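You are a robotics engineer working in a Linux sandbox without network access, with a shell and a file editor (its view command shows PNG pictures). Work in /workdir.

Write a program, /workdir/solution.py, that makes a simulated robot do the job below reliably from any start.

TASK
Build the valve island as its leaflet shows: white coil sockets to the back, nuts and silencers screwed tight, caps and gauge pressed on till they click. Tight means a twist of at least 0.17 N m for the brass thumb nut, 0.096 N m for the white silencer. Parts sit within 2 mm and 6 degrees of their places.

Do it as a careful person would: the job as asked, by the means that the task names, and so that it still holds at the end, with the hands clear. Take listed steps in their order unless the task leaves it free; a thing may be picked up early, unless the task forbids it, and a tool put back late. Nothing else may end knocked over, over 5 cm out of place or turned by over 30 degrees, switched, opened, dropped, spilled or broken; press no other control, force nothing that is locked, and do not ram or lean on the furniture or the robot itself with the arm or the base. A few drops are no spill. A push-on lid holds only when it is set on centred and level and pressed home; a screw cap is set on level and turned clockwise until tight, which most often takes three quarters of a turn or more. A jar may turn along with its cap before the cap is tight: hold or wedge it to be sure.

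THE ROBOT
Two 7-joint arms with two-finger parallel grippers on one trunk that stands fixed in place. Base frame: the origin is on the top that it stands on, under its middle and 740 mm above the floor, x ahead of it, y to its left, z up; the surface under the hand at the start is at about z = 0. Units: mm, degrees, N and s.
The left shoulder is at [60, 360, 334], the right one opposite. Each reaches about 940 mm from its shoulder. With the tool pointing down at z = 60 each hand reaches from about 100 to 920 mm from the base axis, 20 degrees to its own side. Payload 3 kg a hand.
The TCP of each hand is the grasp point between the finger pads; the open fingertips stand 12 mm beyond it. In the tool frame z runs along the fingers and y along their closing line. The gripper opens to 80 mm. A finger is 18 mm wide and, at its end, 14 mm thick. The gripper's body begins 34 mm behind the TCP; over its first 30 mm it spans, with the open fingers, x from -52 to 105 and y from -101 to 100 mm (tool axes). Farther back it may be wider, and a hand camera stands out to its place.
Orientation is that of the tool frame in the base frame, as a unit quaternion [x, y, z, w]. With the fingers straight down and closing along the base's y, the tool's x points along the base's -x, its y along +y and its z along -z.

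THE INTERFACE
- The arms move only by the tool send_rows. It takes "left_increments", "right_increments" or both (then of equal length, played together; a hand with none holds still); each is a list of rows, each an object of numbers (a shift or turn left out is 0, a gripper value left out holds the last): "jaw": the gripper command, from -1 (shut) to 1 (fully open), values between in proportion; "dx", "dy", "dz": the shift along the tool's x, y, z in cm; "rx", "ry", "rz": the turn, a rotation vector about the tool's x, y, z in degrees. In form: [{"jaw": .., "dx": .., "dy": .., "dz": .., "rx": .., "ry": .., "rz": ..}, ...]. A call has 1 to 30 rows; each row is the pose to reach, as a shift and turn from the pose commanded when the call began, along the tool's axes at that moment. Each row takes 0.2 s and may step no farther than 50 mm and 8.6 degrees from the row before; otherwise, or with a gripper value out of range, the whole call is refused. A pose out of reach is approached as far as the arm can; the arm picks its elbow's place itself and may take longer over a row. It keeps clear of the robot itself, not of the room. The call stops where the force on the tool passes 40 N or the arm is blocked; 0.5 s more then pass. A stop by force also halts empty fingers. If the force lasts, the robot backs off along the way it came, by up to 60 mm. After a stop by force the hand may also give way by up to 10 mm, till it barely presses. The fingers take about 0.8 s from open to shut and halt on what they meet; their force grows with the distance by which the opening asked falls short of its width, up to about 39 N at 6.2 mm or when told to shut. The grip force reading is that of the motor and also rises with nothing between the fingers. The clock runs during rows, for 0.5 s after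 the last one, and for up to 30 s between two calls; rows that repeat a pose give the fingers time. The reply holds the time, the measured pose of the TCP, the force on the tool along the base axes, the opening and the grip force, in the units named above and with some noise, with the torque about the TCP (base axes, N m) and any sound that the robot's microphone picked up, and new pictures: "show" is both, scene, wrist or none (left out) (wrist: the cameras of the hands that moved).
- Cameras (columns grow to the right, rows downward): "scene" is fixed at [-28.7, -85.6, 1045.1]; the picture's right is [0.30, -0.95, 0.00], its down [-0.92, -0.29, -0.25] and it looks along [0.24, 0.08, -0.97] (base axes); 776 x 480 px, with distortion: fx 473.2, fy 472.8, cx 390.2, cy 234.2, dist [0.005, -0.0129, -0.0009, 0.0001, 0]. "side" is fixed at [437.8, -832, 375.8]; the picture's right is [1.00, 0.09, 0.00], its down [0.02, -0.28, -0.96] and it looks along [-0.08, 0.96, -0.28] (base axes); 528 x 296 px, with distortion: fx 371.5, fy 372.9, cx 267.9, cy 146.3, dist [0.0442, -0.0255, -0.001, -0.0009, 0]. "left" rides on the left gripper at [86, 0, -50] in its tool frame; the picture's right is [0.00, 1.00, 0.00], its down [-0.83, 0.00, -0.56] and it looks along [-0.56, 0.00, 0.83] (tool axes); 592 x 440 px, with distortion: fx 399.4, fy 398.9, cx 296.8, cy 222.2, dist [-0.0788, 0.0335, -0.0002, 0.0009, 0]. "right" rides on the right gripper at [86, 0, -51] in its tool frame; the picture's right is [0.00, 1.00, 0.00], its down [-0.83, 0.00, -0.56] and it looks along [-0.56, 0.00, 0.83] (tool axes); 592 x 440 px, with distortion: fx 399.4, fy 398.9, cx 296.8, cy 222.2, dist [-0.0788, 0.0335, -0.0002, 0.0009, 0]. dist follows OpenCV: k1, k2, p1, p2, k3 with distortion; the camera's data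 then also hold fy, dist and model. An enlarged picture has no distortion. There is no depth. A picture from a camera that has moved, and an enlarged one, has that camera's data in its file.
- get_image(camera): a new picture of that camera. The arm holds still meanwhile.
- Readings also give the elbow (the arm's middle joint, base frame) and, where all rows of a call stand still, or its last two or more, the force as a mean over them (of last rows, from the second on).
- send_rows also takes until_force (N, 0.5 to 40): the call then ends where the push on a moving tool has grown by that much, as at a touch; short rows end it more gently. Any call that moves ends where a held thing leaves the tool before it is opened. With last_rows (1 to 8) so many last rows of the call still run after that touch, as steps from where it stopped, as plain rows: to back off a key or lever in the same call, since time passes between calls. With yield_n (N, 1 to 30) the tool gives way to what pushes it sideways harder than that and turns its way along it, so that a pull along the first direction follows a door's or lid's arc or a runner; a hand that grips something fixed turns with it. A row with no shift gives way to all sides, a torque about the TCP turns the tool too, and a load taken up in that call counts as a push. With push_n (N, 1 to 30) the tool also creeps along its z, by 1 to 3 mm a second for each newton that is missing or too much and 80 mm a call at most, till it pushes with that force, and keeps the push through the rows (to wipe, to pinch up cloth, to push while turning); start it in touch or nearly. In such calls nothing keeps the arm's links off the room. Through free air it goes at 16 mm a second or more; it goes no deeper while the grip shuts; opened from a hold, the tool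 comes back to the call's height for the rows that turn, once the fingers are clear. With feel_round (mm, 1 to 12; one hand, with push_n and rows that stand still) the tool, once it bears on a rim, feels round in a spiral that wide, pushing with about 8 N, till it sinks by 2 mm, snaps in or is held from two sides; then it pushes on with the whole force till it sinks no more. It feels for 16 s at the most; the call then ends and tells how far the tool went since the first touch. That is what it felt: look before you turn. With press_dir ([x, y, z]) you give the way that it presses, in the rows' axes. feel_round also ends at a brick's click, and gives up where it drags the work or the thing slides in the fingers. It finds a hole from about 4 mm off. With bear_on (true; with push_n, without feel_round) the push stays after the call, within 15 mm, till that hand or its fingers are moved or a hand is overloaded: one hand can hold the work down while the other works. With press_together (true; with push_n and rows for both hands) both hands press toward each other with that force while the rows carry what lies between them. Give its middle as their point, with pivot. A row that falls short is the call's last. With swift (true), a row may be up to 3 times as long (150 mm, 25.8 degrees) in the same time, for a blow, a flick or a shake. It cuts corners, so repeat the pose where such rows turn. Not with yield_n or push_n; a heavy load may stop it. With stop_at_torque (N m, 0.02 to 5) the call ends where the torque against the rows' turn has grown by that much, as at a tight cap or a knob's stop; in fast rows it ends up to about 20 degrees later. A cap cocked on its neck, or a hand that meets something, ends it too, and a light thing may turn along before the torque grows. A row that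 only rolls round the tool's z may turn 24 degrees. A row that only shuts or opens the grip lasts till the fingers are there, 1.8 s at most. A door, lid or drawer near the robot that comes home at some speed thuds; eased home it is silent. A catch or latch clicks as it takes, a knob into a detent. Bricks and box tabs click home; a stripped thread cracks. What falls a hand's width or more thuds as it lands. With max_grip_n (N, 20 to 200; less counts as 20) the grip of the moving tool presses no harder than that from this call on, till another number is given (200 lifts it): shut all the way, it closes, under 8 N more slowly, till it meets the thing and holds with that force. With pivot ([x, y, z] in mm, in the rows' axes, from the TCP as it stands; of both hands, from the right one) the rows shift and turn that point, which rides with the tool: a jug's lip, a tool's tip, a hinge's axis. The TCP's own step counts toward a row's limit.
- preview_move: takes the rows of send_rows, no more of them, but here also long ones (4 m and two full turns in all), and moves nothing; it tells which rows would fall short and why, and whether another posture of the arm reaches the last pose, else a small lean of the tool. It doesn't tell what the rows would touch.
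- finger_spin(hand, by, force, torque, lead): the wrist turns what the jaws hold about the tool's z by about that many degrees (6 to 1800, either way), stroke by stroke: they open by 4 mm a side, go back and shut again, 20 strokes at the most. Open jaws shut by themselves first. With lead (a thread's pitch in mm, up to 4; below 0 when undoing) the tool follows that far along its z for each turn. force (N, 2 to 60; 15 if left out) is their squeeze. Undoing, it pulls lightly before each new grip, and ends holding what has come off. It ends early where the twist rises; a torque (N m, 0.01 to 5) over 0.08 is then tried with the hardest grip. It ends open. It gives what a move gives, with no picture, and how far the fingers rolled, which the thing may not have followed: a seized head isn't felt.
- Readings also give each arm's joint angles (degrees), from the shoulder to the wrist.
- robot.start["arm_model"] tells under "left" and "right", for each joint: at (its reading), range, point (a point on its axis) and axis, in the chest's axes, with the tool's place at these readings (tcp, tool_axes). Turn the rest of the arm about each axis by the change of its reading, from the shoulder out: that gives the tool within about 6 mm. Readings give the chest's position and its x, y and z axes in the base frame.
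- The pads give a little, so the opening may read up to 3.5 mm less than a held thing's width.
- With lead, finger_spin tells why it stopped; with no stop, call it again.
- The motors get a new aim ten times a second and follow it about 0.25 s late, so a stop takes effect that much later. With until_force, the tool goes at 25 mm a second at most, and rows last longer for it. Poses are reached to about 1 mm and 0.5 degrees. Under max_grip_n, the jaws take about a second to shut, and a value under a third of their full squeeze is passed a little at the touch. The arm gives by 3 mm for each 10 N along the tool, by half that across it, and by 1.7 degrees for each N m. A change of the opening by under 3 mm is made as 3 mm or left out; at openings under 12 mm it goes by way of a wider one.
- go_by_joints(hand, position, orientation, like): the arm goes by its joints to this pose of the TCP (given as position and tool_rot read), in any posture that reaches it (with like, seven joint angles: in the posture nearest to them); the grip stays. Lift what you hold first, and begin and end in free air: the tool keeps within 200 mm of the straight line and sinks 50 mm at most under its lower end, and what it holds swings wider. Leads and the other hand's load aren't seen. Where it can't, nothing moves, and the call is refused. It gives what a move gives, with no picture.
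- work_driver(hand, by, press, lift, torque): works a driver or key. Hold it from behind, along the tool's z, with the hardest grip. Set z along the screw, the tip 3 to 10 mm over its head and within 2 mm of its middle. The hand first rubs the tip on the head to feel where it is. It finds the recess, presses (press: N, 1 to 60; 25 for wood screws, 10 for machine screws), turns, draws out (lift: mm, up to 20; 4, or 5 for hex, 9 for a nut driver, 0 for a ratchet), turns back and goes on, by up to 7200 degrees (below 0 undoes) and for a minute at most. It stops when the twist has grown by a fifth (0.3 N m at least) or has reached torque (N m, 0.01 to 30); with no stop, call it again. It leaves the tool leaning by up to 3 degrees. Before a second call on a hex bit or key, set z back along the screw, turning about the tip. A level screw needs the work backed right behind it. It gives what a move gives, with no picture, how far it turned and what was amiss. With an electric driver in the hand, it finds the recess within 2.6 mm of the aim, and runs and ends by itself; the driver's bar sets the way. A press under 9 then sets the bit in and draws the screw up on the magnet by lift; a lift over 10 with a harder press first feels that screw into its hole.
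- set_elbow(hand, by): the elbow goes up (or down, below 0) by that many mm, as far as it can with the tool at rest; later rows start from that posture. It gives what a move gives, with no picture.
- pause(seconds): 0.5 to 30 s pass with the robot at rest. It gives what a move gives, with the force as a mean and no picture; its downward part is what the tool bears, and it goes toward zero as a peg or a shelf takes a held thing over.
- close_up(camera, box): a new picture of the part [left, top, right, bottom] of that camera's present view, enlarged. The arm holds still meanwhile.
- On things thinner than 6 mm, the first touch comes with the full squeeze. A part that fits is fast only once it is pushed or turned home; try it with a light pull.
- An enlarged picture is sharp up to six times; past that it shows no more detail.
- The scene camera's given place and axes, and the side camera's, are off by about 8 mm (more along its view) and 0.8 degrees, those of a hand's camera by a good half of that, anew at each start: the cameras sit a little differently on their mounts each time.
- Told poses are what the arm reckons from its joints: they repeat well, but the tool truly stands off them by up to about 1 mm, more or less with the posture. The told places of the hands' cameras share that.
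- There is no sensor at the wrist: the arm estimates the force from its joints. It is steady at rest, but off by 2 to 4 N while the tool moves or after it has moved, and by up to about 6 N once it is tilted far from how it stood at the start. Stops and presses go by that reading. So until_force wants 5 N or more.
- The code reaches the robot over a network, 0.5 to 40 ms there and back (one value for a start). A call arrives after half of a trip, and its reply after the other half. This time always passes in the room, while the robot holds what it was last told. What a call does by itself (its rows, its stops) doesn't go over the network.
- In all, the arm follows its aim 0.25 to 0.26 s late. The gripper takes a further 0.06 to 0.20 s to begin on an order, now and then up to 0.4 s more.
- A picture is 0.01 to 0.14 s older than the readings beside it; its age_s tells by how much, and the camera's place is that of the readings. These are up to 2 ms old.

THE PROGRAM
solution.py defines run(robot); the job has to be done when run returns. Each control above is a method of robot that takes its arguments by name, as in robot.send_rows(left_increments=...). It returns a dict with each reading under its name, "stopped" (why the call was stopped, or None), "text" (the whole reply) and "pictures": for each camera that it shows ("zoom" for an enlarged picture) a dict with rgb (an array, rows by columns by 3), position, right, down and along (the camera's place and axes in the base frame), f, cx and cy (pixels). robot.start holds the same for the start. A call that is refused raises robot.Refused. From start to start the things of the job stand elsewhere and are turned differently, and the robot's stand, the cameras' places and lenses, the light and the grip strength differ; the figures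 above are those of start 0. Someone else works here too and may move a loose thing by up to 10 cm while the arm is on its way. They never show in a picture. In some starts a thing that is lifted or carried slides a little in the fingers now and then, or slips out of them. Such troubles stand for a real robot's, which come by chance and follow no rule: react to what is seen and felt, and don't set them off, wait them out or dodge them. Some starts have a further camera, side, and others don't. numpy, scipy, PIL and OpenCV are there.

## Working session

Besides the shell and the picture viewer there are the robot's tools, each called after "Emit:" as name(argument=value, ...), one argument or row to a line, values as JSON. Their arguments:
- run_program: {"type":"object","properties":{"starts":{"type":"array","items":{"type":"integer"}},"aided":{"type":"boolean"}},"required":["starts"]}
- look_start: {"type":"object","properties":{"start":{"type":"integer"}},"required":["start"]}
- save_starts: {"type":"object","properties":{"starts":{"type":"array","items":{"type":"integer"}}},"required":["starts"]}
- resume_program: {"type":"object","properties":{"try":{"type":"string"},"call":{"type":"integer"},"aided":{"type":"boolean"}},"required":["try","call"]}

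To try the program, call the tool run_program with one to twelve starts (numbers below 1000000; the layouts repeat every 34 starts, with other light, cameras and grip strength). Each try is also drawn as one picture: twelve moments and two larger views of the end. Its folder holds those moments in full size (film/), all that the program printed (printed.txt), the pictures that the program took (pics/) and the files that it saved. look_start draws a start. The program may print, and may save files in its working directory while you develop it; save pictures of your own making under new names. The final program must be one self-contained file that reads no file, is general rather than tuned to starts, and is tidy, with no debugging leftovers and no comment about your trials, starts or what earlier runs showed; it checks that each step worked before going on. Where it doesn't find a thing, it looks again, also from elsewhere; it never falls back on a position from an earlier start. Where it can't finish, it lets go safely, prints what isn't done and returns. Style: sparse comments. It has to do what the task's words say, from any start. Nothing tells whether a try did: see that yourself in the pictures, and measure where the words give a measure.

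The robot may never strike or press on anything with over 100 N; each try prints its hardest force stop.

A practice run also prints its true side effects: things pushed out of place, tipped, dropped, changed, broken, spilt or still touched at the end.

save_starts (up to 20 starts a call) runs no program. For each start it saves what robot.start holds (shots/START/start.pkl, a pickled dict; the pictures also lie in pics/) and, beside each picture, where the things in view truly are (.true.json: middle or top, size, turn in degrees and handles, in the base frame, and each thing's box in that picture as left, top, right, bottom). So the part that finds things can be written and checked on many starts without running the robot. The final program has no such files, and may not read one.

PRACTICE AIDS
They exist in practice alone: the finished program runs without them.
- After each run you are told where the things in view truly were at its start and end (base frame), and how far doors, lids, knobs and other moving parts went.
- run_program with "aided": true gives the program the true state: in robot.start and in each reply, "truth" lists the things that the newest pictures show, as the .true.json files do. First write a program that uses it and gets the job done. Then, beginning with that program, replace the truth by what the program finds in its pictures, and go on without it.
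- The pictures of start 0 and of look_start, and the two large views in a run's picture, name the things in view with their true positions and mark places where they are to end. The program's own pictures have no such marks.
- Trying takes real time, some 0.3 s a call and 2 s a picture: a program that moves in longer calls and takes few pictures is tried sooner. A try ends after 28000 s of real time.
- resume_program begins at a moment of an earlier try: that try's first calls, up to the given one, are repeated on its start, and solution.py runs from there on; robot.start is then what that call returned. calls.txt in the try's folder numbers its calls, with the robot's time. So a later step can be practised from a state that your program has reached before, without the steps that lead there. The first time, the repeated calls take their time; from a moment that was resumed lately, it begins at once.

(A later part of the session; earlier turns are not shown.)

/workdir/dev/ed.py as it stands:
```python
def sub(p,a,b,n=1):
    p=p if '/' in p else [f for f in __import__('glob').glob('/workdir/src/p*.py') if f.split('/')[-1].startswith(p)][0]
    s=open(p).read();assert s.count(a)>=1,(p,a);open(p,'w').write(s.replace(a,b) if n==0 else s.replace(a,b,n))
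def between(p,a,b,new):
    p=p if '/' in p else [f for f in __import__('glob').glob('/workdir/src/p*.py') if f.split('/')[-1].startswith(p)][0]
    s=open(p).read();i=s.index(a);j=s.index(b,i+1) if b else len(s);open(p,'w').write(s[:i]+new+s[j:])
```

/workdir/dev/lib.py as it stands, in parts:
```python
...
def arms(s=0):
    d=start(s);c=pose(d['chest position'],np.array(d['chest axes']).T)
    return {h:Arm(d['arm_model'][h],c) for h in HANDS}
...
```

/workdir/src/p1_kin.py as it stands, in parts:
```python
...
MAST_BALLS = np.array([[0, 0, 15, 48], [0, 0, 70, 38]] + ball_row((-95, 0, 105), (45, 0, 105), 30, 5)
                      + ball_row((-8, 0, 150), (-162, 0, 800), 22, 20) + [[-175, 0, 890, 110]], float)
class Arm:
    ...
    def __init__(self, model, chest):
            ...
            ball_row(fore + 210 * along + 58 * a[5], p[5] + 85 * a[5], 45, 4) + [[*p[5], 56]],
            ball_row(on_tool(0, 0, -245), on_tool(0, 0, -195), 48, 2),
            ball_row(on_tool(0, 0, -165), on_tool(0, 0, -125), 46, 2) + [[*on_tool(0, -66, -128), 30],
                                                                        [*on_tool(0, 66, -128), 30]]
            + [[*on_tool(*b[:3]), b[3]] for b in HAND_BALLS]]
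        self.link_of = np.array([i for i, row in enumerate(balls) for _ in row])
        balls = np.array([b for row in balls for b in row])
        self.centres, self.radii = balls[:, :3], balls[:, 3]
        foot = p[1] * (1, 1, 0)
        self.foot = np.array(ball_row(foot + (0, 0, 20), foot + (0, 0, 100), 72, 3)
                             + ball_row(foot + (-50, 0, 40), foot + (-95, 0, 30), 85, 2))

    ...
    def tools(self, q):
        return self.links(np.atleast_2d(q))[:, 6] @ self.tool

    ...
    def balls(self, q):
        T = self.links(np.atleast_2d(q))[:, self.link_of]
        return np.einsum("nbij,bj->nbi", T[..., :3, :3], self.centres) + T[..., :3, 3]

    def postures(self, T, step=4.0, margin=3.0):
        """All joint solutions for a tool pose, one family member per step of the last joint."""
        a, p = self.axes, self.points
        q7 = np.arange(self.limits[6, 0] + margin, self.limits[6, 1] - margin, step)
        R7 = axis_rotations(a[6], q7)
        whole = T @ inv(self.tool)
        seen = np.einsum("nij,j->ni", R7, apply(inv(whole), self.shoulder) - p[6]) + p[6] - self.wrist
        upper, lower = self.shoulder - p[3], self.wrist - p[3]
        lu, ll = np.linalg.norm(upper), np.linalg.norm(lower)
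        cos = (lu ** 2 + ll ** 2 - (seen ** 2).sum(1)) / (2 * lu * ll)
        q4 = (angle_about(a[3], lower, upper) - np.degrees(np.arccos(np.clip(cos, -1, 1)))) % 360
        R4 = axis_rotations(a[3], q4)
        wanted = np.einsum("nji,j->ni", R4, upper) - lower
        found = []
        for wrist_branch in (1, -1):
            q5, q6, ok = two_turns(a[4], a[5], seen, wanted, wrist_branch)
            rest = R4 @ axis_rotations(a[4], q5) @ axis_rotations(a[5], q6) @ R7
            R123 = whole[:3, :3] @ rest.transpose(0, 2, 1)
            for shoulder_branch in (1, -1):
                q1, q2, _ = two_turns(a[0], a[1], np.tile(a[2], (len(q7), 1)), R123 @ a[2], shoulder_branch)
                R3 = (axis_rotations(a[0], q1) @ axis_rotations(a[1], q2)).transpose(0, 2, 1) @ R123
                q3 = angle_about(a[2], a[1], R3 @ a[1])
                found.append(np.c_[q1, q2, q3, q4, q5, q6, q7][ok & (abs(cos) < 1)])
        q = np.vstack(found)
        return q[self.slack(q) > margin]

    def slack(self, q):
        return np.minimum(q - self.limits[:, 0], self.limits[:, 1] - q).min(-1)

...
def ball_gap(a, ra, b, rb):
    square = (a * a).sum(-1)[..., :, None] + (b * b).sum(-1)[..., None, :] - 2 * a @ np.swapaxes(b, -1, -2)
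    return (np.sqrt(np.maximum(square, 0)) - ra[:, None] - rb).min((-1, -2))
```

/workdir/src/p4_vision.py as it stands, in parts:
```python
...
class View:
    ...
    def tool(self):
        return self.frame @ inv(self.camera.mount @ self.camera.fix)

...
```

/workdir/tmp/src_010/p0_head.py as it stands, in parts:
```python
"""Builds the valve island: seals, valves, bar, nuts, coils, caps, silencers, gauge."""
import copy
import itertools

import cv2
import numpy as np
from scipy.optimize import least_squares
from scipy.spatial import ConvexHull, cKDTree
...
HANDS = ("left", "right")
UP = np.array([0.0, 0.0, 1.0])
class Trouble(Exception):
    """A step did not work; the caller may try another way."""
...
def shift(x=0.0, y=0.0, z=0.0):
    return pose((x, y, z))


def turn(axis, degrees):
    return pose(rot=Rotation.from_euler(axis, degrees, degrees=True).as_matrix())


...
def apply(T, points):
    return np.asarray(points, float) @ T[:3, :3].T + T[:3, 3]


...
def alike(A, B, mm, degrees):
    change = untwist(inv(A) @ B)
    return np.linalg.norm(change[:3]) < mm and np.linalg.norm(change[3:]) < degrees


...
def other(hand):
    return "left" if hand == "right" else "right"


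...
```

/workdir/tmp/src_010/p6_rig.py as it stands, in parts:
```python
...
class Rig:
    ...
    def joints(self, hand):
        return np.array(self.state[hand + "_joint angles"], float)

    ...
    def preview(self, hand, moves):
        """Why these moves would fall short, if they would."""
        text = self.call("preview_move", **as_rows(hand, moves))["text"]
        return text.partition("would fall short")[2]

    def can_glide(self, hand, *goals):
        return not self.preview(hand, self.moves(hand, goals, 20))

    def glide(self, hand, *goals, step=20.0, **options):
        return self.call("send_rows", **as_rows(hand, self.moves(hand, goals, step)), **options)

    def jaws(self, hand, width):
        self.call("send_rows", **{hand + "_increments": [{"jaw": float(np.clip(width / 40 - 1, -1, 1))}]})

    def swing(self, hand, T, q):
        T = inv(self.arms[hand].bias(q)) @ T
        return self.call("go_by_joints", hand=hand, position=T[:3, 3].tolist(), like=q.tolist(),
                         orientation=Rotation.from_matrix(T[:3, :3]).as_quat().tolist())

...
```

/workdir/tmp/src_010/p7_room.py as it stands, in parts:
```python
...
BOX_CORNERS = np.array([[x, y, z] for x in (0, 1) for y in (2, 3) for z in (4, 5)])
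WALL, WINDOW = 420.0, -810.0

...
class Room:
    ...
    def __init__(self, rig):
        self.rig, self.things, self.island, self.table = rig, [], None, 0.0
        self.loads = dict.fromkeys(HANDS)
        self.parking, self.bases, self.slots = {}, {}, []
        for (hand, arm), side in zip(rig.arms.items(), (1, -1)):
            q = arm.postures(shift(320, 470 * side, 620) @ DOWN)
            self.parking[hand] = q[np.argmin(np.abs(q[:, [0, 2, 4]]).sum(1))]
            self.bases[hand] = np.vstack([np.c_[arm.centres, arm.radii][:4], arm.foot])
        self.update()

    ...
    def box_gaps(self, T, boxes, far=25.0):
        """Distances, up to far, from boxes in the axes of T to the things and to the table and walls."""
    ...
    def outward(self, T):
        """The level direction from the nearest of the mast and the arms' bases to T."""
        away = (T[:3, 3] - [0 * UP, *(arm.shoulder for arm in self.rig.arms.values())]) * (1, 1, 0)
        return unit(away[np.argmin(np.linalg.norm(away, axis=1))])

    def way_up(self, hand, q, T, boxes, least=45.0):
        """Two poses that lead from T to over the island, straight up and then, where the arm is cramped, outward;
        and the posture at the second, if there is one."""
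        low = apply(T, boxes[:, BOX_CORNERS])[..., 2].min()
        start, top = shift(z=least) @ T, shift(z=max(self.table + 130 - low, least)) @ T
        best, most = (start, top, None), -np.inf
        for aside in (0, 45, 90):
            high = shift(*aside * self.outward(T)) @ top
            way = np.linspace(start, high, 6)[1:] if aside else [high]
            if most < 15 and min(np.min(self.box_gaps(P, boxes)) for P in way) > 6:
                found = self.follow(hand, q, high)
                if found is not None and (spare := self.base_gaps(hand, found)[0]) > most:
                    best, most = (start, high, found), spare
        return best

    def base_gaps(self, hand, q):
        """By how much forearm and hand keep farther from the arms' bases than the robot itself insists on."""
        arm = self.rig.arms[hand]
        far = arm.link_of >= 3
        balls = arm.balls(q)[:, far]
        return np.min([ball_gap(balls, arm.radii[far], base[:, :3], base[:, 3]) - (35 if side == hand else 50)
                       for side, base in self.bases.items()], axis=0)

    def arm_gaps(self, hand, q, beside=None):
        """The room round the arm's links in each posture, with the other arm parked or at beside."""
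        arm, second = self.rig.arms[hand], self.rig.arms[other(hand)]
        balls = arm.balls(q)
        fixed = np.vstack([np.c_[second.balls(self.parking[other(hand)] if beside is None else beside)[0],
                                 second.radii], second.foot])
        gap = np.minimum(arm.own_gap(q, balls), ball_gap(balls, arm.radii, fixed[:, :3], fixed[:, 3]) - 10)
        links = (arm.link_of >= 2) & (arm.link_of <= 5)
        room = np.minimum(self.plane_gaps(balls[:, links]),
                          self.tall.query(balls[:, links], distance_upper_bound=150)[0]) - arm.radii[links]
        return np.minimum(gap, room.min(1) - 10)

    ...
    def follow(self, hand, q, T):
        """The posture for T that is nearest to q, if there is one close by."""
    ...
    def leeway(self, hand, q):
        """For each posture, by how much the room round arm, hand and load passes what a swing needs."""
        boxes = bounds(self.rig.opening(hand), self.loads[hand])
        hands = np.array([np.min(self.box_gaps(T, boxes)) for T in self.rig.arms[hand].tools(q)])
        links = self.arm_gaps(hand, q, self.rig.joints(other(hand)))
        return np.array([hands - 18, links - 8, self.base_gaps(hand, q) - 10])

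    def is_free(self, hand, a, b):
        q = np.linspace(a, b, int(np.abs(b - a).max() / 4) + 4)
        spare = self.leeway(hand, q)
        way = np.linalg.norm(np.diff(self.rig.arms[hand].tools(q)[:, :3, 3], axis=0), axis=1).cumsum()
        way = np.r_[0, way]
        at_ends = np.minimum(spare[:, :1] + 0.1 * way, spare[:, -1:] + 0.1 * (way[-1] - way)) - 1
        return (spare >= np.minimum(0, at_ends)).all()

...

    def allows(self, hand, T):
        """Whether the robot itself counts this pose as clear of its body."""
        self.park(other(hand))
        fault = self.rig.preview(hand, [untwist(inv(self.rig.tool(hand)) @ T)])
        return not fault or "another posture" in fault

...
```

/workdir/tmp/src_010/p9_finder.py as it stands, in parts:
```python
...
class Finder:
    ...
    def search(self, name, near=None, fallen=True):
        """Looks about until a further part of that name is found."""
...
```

```bash
cd /workdir/dev; python3 - <<'E'
from ed import *
sub('p0','''import copy
import itertools
''','''import copy
import itertools
import re
from collections import namedtuple
from contextlib import contextmanager
''')
# ---- rig
sub('p6','''    def can_glide(self, hand, *goals):
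        return not self.preview(hand, self.moves(hand, goals, 20))
''','''    def can_glide(self, hand, *goals):
        """Whether the arm gets through the goals; before the last two rows it may swerve a little."""
        moves = self.moves(hand, goals, 20)
        fault = re.search(r"(\\d+) \\(.*?short by ([\\d.]+) mm and ([\\d.]+)|$", self.preview(hand, moves) or "0 (short by 0 mm and 0")
        return bool(fault[0]) and int(fault[1]) <= max(len(moves) - 2, 0) and float(fault[2]) + float(fault[3]) < 12
''')
between('p6','    def can_glide','    def glide','''    def can_glide(self, hand, *goals):
        """Whether the arm gets through the goals; before the last two rows it may swerve a little."""
        moves = self.moves(hand, goals, 20)
        fault = self.preview(hand, moves)
        short = re.search(r"(\\d+) \\(.*?short by ([\\d.]+) mm and ([\\d.]+)", fault)
        return not fault or bool(short) and int(short[1]) < len(moves) - 1 and float(short[2]) + float(short[3]) < 12

''')
sub('p6','''    def jaws(self''','''    def back_off(self, hand, *goals, step=20.0):
        """The same away from a touch, whose force can stop the first row."""
        if "in row 1 " in (self.glide(hand, *goals, step=step)["stopped"] or ""):
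            self.glide(hand, *goals, step=step)

    def jaws(self''')
# ---- room
sub('p7','WALL, WINDOW = 420.0, -810.0','WALL, WINDOW = 420.0, -730.0')
sub('p7','''        self.parking, self.bases, self.slots = {}, {}, []
''','''        self.parking, self.bases, self.slots = {}, {}, []
        self.trail, self.barred = {hand: [] for hand in HANDS}, []
''')
sub('p7','''            self.bases[hand] = np.vstack([np.c_[arm.centres, arm.radii][:4], arm.foot])
''','''            second = rig.arms[other(hand)]
            margins = ((arm.column, 15), (arm.foot, 25), (second.column, 32), (second.foot, 25), (MAST_BALLS, 8))
            self.bases[hand] = np.vstack([balls + (0, 0, 0, margin) for balls, margin in margins])
''')
sub('p1','''        foot = p[1] * (1, 1, 0)
''','''        self.column, foot = balls[:4], p[1] * (1, 1, 0)
''')
between('p7','    def way_up','    def arm_gaps','''    def way_up(self, hand, q, T, boxes, least=45.0):
        """Two poses that lead from T to over the island, straight up and then, where the arm is cramped, outward;
        and the posture at the second, if there is one."""
        low = apply(T, boxes[:, BOX_CORNERS])[..., 2].min()
        start, top = shift(z=least) @ T, shift(z=max(self.table + 130 - low, least)) @ T
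        best, most = (start, top, None), -np.inf
        for aside, bend in ((0, 0), (45, 0), (90, 0), (70, 70), (70, -70)):
            high = shift(*apply(turn("z", bend), aside * self.outward(T))) @ top
            way = np.linspace(start, high, 6)[1:] if aside else [high]
            if most < 15 and min(np.min(self.box_gaps(P, boxes)) for P in way) > 6:
                found = self.follow(hand, q, high)
                if found is not None and (spare := self.base_gaps(hand, found)[0]) > most:
                    best, most = (start, high, found), spare
        return best

    def base_gaps(self, hand, q):
        """By how much forearm and hand keep farther from the bases and the mast than the robot itself insists on."""
        arm, bases = self.rig.arms[hand], self.bases[hand]
        far = arm.link_of >= 3
        return ball_gap(arm.balls(q)[:, far], arm.radii[far], bases[:, :3], bases[:, 3])

''')
between('p7','    def is_free','    def allows','''    def is_free(self, hand, postures):
        """Whether the arm can swing through these postures; near its ends the way may be as tight as they are."""
        q = np.vstack([np.linspace(a, b, int(np.abs(b - a).max() / 4) + 4) for a, b in itertools.pairwise(postures)])
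        spare = self.leeway(hand, q)
        way = np.r_[0, np.linalg.norm(np.diff(self.rig.arms[hand].tools(q)[:, :3, 3], axis=0), axis=1).cumsum()]
        at_ends = np.minimum(spare[:, :1] + 0.1 * way, spare[:, -1:] + 0.1 * (way[-1] - way)) - 1
        return (spare >= np.minimum(0, at_ends)).all()

    def detours(self, hand, a, b):
        """Lists of postures to pass on the way from a to b, the shortest first."""
        arm = self.rig.arms[hand]
        yield []
        ends = [a, b]
        for lift, out in ((40, 0), (90, 0), (170, 0), (40, 60), (120, 110)):
            for i, q in enumerate((a, b)):
                T = arm.tools(q)[0]
                raised = self.follow(hand, q, shift(*out * self.outward(T) + lift * UP) @ T)
                ends[i] = ends[i] if raised is None else raised
            yield ends
        chance, back = np.random.default_rng(0), self.trail[hand][:-5:-1]
        for attempt in range(90):
            middle = self.parking[hand] + chance.normal(0, 20, 7) * (attempt > 2)
            middle[6] = (a[6] + b[6]) / 2
            if arm.slack(middle) > 5:
                yield ([ends[0], middle, ends[1]], [middle], back[:attempt % 4 + 1] + [middle])[attempt % 3]

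    def route(self, hand, q):
        """The stops on a free way to the posture q, with none of the hops that have failed."""
        start = self.rig.joints(hand)
        for via in self.detours(hand, start, q):
            legs = [(a, b) for a, b in itertools.pairwise([start, *via, q]) if np.abs(b - a).max() > 0.5]
            stops = [p for a, b in legs for p in
                     np.linspace(a, b, int(np.abs((b - a) * (1, 1, 1, 1, 0.6, 0.8, 0.3)).max() / 50) + 2)[1:]]
            hops = [np.r_[hop] for hop in itertools.pairwise([start, *stops])]
            if all(np.abs(hop - old).max() > 8 for hop in hops for side, old in self.barred if side == hand) \\
                    and self.is_free(hand, [start, *via, q]):
                return stops
        raise Trouble("there is no free way for the arm")

    def hop(self, hand, T, q):
        """One stretch of a way; False if the robot declines it."""
        rig, start = self.rig, self.rig.joints(hand)
        self.barred.append((hand, np.r_[start, q]))
        try:
            reply = rig.swing(hand, T, q)
        except Trouble:
            if not (alike(T, rig.tool(hand), 130, 45) and rig.can_glide(hand, T)):
                return False
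            reply = rig.glide(hand, T, step=30)
        self.trail[hand].append(start)
        if reply["stopped"] or np.linalg.norm((rig.tool(hand) - T)[:3, 3]) > 8:
            raise Trouble("the arm was stopped on its way")
        self.barred.pop()
        return True

    def travel(self, hand, q, T=None):
        """Swings the arm through free air to the posture q, which has the tool at T."""
        for _ in range(5):
            stops = self.route(hand, q)
            if all(self.hop(hand, T if T is not None and stop is stops[-1] else self.rig.arms[hand].tools(stop)[0], stop)
                   for stop in stops):
                return
        raise Trouble("the robot declines all ways for the arm")

''')
sub('p7','self.base_gaps(hand, q) - 10])','self.base_gaps(hand, q) - 8])')
sub('p1','def postures(self, T, step=4.0, margin=3.0)','def postures(self, T, step=4.0, margin=4.0)')
E
grep -n "hold\[" ../src/*.py | cut -c1-60; grep -n "hold\[\|HOLDS" *.py | grep -v "^t[0-9]" | cut -c1-100; cat mock.py; cat t6.py
```

```text
../src/p9_finder.py:229:        spin = 4 if hold[1] is None 
../src/p9_finder.py:230:        grip, about = pose(apply(T, 
../src/p9_finder.py:237:            found = fit([view], shap
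../src/p9_finder.py:238:            risen = max(apply(found,
../src/pa_plan.py:231:                pick = self.stance(han
../src/pa_plan.py:234:                        self.put(hand,
../src/pb_work.py:77:        return -4.5 < self.rig.opening(
../src/pb_work.py:97:        fresh = self.planner.clearance(
../src/pb_work.py:113:        held[1, 3] -= apply(held, plan
../src/pb_work.py:127:            if stance := self.planner.
../src/pb_work.py:156:        return self.planner.put_held(h
../src/pb_work.py:230:        self.withdraw(hand, self.hold[
logwrap.py:46:_spy(Worker, "move", lambda s, p: _dbg(" plan", p.hand, "at", p.part.centre.round(), "
logwrap.py:48:_spy(Finder, "in_hand", None, lambda s, r, _, v, p, x, hold: _dbg("  in_hand", np.r_[a
"""Kinematic stand-in for the robot with a flat-shaded renderer, for catching logic errors offline."""
from lib import *
RGB={None:(150,150,140),'black':(40,40,37),'white':(190,188,175),'orange':(184,103,47),'red':(136,48,40),'green':(49,106,69),'blue':(50,80,127),'brass':(135,100,45),'yellow':(169,137,32)}
ALIAS={'orange seal plate':'seal','black blanking block':'block','clamp bar':'bar','solenoid coil':'coil','brass thumb nut':'nut','yellow coil cap':'cap'}
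def truth_pose(t):
    n=ALIAS.get(t['name'],t['name']);R=turn('z',t['yaw'])
    return n,shift(*t['centre'])@R@shift(*-SHAPES[n].middle)
def faces(solid):
    if not hasattr(solid,'F'):
        solid.F=[]
        for p in solid.planes:
            c=solid.corners[abs(solid.corners@p[:3]+p[3])<2e-3];c=np.unique(c.round(4),axis=0)
            if len(c)<3: continue
            a=unit(c[0]-c.mean(0));b=np.cross(p[:3],a);d=c-c.mean(0);solid.F.append((c[np.argsort(np.arctan2(d@b,d@a))],p[:3]))
    return solid.F
def render(view,items,island,rng):
    K=2;H,W=view.height*K,view.width*K
    if not hasattr(view.camera,'rays'):
        g=np.stack(np.meshgrid((np.arange(W)+.5)/K-.5,(np.arange(H)+.5)/K-.5),-1).reshape(-1,1,2)
        xy=cv2.undistortPoints((g-view.centre)/view.focal,np.eye(3),view.dist).reshape(H,W,2);view.camera.rays=np.dstack([xy,np.ones((H,W))]).astype(np.float32)
    F=view.frame;r=view.camera.rays@F[:3,:3].T.astype(np.float32);eye=F[:3,3]
    z=np.where(r[...,2]<-1e-3,-eye[2]/np.minimum(r[...,2],-1e-3),1e4).astype(np.float32)
    B=inv(island);p=(r*z[...,None]+eye.astype(np.float32))@B[:2,:3].T.astype(np.float32)+B[:2,3].astype(np.float32)
    im=np.empty((H,W,3),np.float32);im[:]=(150,145,125)
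    im[(abs(p[...,0])<405)&(p[...,1]>-115)&(p[...,1]<420)]=(78,86,88);im[(p[...,0]>425)&(p[...,1]>-115)&(p[...,1]<420)]=(90,100,68)
    def poly(X,n,col,bias=0):
        if (apply(inv(F),X)[:,2]<8).any() or n@(eye-X[0])<=0: return
        X=np.vstack([np.linspace(a,b,int(np.linalg.norm(b-a)/15)+1,endpoint=False) for a,b in zip(X,np.roll(X,-1,0))])
        uv=(view.project(X)+.5)*K-.5;lo=np.maximum(np.floor(uv.min(0)),0).astype(int);hi=np.minimum(np.ceil(uv.max(0))+1,(W,H)).astype(int)
        if (hi<=lo).any(): return
        m=np.zeros((hi[1]-lo[1],hi[0]-lo[0]),np.uint8);cv2.fillPoly(m,[((uv-lo)*16).round().astype(np.int32)],1,shift=4)
        S=np.s_[lo[1]:hi[1],lo[0]:hi[0]];d=(n@(X[0]-eye))/np.minimum(r[S]@n.astype(np.float32),-1e-4)-bias
        m=(m>0)&(d<z[S]);z[S][m]=d[m];im[S][m]=col
    for name,shape,T in items:
        c=apply(T,shape.middle)
        if shape.radius<60 and not view.inside(view.project(c),-150): continue
        for s in shape.solids:
            col=np.array(RGB[s.colour]if name not in('leaflet','finger','rack') else {'leaflet':(200,198,185),'finger':(45,42,40),'rack':(120,120,110)}[name],float)
            for c,n in faces(s):
                n=T[:3,:3]@n;poly(apply(T,c),n,col*(.72+.28*n[2]+.12*n[1]+.06*n[0]))
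        h=shape.edges[shape.edge_tones==1]
        for k in range(0,len(h)-15,16): poly(apply(T,h[k:k+16,0]),T[:3,:3]@h[k,2],(14,14,14),.6)
    im=cv2.GaussianBlur(cv2.resize(im,(view.width,view.height),interpolation=cv2.INTER_AREA),(0,0),.7)
    return np.clip(im+rng.normal(0,1.5,im.shape),0,255).astype(np.uint8)
class Mock:
    class Refused(Exception): pass
    def __init__(s,n,extra=None):
        s.start=start(n);s.A=arms(n);s.rng=np.random.default_rng(n);s.t=0;s.n=0;s.pics=0
        s.q={h:np.array(s.start[h+'_joint angles']) for h in HANDS};s.T={h:s.A[h].tools(s.q[h])[0] for h in HANDS};s.op=dict.fromkeys(HANDS,80.);s.held=dict.fromkeys(HANDS)
        M=pickle.load(open('/workdir/tmp/Ms.pkl','rb'))[n] if n!=4 else shift(290,420,0)
        s.M=shift(290,M[1,3],28)@turn('z',-90);s.things=[Thing('manifold',s.M),Thing('fittings',s.M),Thing('leaflet',s.M@shift(0,215,-28)),Thing('leaflet',s.M@shift(691,213,-28))]
        s.things+=[Thing(*truth_pose(t)) for t in things(n)]
        S=[t for t in s.things if t.name=='seal'];s.things.append(Thing('rack',shift(*np.mean([t.T[:2,3] for t in S],0),0)@turn('z',yaw_of(S[0].T))))
        def free(name,R,box):
            for i in range(999):
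                t=Thing(name,s.M@shift(s.rng.uniform(*box[:2]),s.rng.uniform(*box[2:]),-28)@turn('z',s.rng.uniform(-30,30) if name=='holder' else s.rng.uniform(0,360))@R);t.T=resting(t.shape,t.T,0)
                if t.T[0,3]>110 and all(o.shape.depth(apply(inv(o.T)@t.T,t.shape.cloud)).min()>4 for o in s.things): s.things.append(t);return t
        H=free('holder',np.eye(4),(200,300,60,190));free('gauge',np.eye(4),(250,400,-100,280))
        for i in range(3-sum(t.name=='cap' for t in s.things)): free('cap',np.eye(4),(0,400,-150,200))
        free('silencer',KINDS['silencer'].fallen[0],(-100,250,-150,190))
        if n%2: free('silencer',KINDS['silencer'].fallen[0],(-100,250,-150,190))
        else: s.things.append(Thing('silencer',H.T@shift(z=15)))
        s.cam={}
        for h in HANDS:
            v=View(s.start['pictures'][h],Camera());v.camera.fix=twist(s.rng.normal(0,1,6)*(4,4,4,.4,.4,.4))
            T=pose(s.start[h+'_position'],Rotation.from_quat(s.start[h+'_tool_rot']).as_matrix());s.cam[h]=(v,inv(T)@v.told)
        os.makedirs('pics',exist_ok=True);os.system('rm -f pics/*')
        for c,p in s.start['pictures'].items(): cv2.imwrite('pics/0000_%s.png'%c,p['rgb'][:,:,::-1]);json.dump({},open('pics/0000_%s.json'%c,'w'))
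        s.hits=[];s.slips=list(extra or [])
    def reply(s,dt=0,stopped=None,**k):
        s.t+=dt;s.n+=1;r=dict(time_s=s.t,stopped=stopped,text='',pictures={},**k)
        for h in HANDS:
            r.update({h+'_position':s.T[h][:3,3].tolist(),h+'_tool_rot':Rotation.from_matrix(s.T[h][:3,:3]).as_quat().tolist(),h+'_joint angles':s.q[h].tolist(),h+'_opening':s.op[h],h+'_gripper_force':40. if s.held[h] else 0.,h+'_wrist_force':[0,0,0],h+'_wrist_torque':[0,0,0]})
        return r
    def put(s,h,T,like):
        q=s.A[h].postures(T,1.,.2)
        if not len(q): return False
        s.q[h]=q[np.argmin(np.linalg.norm(q-like,axis=1))];s.T[h]=T
        if s.held[h]:
            t=s.held[h][0];z=t.T[2,3];t.T=T@s.held[h][1]
            if z<60<t.T[2,3] and t.name in s.slips:
                s.slips.remove(t.name);F=[np.eye(4)]*(t.name not in IN_HOLDER)+KINDS[t.name].fallen;s.held[h]=None;s.op[h]=0.;c=t.centre
                for i in range(999):
                    t.T=Rest(t.name,np.r_[c[:2]+s.rng.normal(0,25,2),0],0).lay(turn('z',s.rng.uniform(0,360))@F[s.rng.integers(len(F))]) if i==0 else shift(*c[:2]+s.rng.normal(0,25,2)-t.centre[:2])@t.T
                    if all(o is t or o.shape.depth(apply(inv(o.T)@t.T,t.shape.cloud)).min()>2 for o in s.things): break
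                _dbg('  MOCK drop',t.name,t.centre.round(),round(tilt_of(t.T)))
        return True
    def go_by_joints(s,hand,position,orientation,like):
        q=s.q[hand]
        if not s.put(hand,pose(position,Rotation.from_quat(orientation).as_matrix()),np.array(like)): raise s.Refused('no posture')
        return s.reply(.8+abs(q-s.q[hand]).max()/50)
    def preview_move(s,**k): return {'text':''}
    def get_image(s,camera):
        r=s.shoot(camera);p=r['pictures'][camera];f='pics/%04d_%s.'%(s.n,camera)
        cv2.imwrite(f+'png',p['rgb'][:,:,::-1]);json.dump({'position':list(map(float,p['position']))},open(f+'json','w'));return r
    def shoot(s,camera):
        if camera=='scene':
            if 'scene' not in s.cam: s.cam['scene']=View(s.start['pictures']['scene'],Camera())
            r=s.reply();r['pictures']={'scene':{**s.start['pictures']['scene'],'rgb':render(s.cam['scene'],[(t.name,t.shape,t.T) for t in s.things],s.M,s.rng)}};return r
        v,m=s.cam[camera];v.told=s.T[camera]@m;v.locate();s.pics+=1
        items=[(t.name,t.shape,t.T) for t in s.things]+[('finger',SHAPES['finger'],s.T[camera]@turn('z',a)@shift(y=s.op[camera]/2+1)) for a in(0,180)]
        p=dict(s.start['pictures'][camera]);p.update(rgb=render(v,items,s.M,s.rng),position=v.told[:3,3],right=v.told[:3,0],down=v.told[:3,1],along=v.told[:3,2])
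        r=s.reply();r['pictures']={camera:p};return r
    def pause(s,seconds): return s.reply(seconds)
    def hit(s,h,what):
        T=s.T[h];B=np.vstack([finger_boxes(s.op[h]+1.5),BODY])
        for t in s.things:
            if s.held[h] and t is s.held[h][0]: continue
            if np.linalg.norm(t.centre-T[:3,3])>t.shape.radius+300: continue
            p=apply(inv(T)@t.T,t.shape.cloud)
            for i,b in enumerate(B):
                if (np.maximum(b[::2]-p,p-b[1::2]).max(1)<-.5).any(): s.hits.append((s.n,what,t.name,i));return
    def grip(s,h,w):
        T=s.T[h]
        if s.held[h] and w>s.op[h]:
            t=s.held[h][0];s.held[h]=None
            if tilt_of(t.T)<6:
                lv=[z for z in (0,15,18,28,33,65,73,93) if -13<t.T[2,3]-z<8]
                t.T=shift(*t.T[:2,3],min(lv,key=lambda z:abs(t.T[2,3]-z-(5 if t.name=='seal' else 1))) if lv else t.T[2,3])@turn('z',yaw_of(t.T))
            else:
                tl=min([0]+[tilt_of(R) for R in KINDS[t.name].fallen],key=lambda a:abs(a-tilt_of(t.T)));t.T=Rest(t.name,np.r_[t.centre[:2],0],tl).settled(t.T)
        elif not s.held[h] and w<s.op[h]:
            for t in s.things:
                if t.name not in KINDS: continue
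                p=apply(inv(T)@t.T,t.shape.cloud);p=p[(abs(p[:,0])<9)&(p[:,2]<12)&(p[:,2]>-8)&(abs(p[:,1])<s.op[h]/2+1)]
                if len(p) and np.ptp(p[:,1])>w:
                    s.held[h]=(t,shift(y=-(p[:,1].max()+p[:,1].min())/2)@inv(T)@t.T);w=np.ptp(p[:,1])-.8;break
        s.op[h]=w
    def send_rows(s,left_increments=None,right_increments=None,**k):
        h,rows=('left',left_increments) if left_increments else ('right',right_increments);T0=s.T[h];assert len(rows)<=30
        last=np.zeros(6)
        for i,r in enumerate(rows):
            v=np.array([r.get(x,0) for x in ROW_KEYS])*(10,10,10,1,1,1);d=untwist(inv(twist(last))@twist(v));last=v
            if np.linalg.norm(d[:3])>50 or np.linalg.norm(d[3:])>(24.01 if np.linalg.norm(d[:5])<1e-6 else 8.6): raise s.Refused('row too long')
            if (i%5==4 or i==len(rows)-1) and v.any():
                if not s.put(h,T0@twist(v),s.q[h]): s.hits.append((s.n,'short'))
            if 'jaw' in r: s.grip(h,40*(r['jaw']+1))
        press=k.get('until_force',0)>10
        if press: s.put(h,T0,s.q[h])
        s.hit(h,'rows');return s.reply(.2*len(rows)+.5,heard='snap' if press else None)
    def finger_spin(s,hand,by,**k):
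        if s.held[hand]: s.grip(hand,s.op[hand]+8)
        t=min([t for t in s.things if t.name in('nut','silencer')],key=lambda t:np.linalg.norm(t.centre-s.T[hand][:3,3]));t.T[2,3]=28 if t.name=='silencer' else 73
        r=s.reply(3,'the twist');r['fingers rolled']=2;return r
"""Whole program on the mock."""
from mock import *
os.makedirs('/workdir/tmp/m',exist_ok=True)
exec(compile(open('/workdir/dev/logwrap.py').read(),'logwrap','exec'))
for n in eval(sys.argv[1]):
    d=f'/workdir/tmp/m/{n}';os.makedirs(d,exist_ok=True);os.chdir(d);os.system('rm -f dbg.txt states.pkl')
    import mock;mock._dbg=_dbg;m=Mock(n,sys.argv[2:]);run(m);print(n,'calls',m.n,'pics',m.pics,'t',round(m.t),'hits',m.hits[:8],flush=True)
```

```bash
cd /workdir; wc -l src/*.py
```

```text
    92 src/p0_head.py
   138 src/p1_kin.py
   124 src/p2_shapes.py
   109 src/p3_parts.py
   309 src/p4_vision.py
   240 src/p5_find.py
   124 src/p6_rig.py
   235 src/p7_room.py
   206 src/p8_survey.py
   275 src/p9_finder.py
   340 src/pa_plan.py
   260 src/pb_work.py
   147 src/pc_job.py
  2599 total
```

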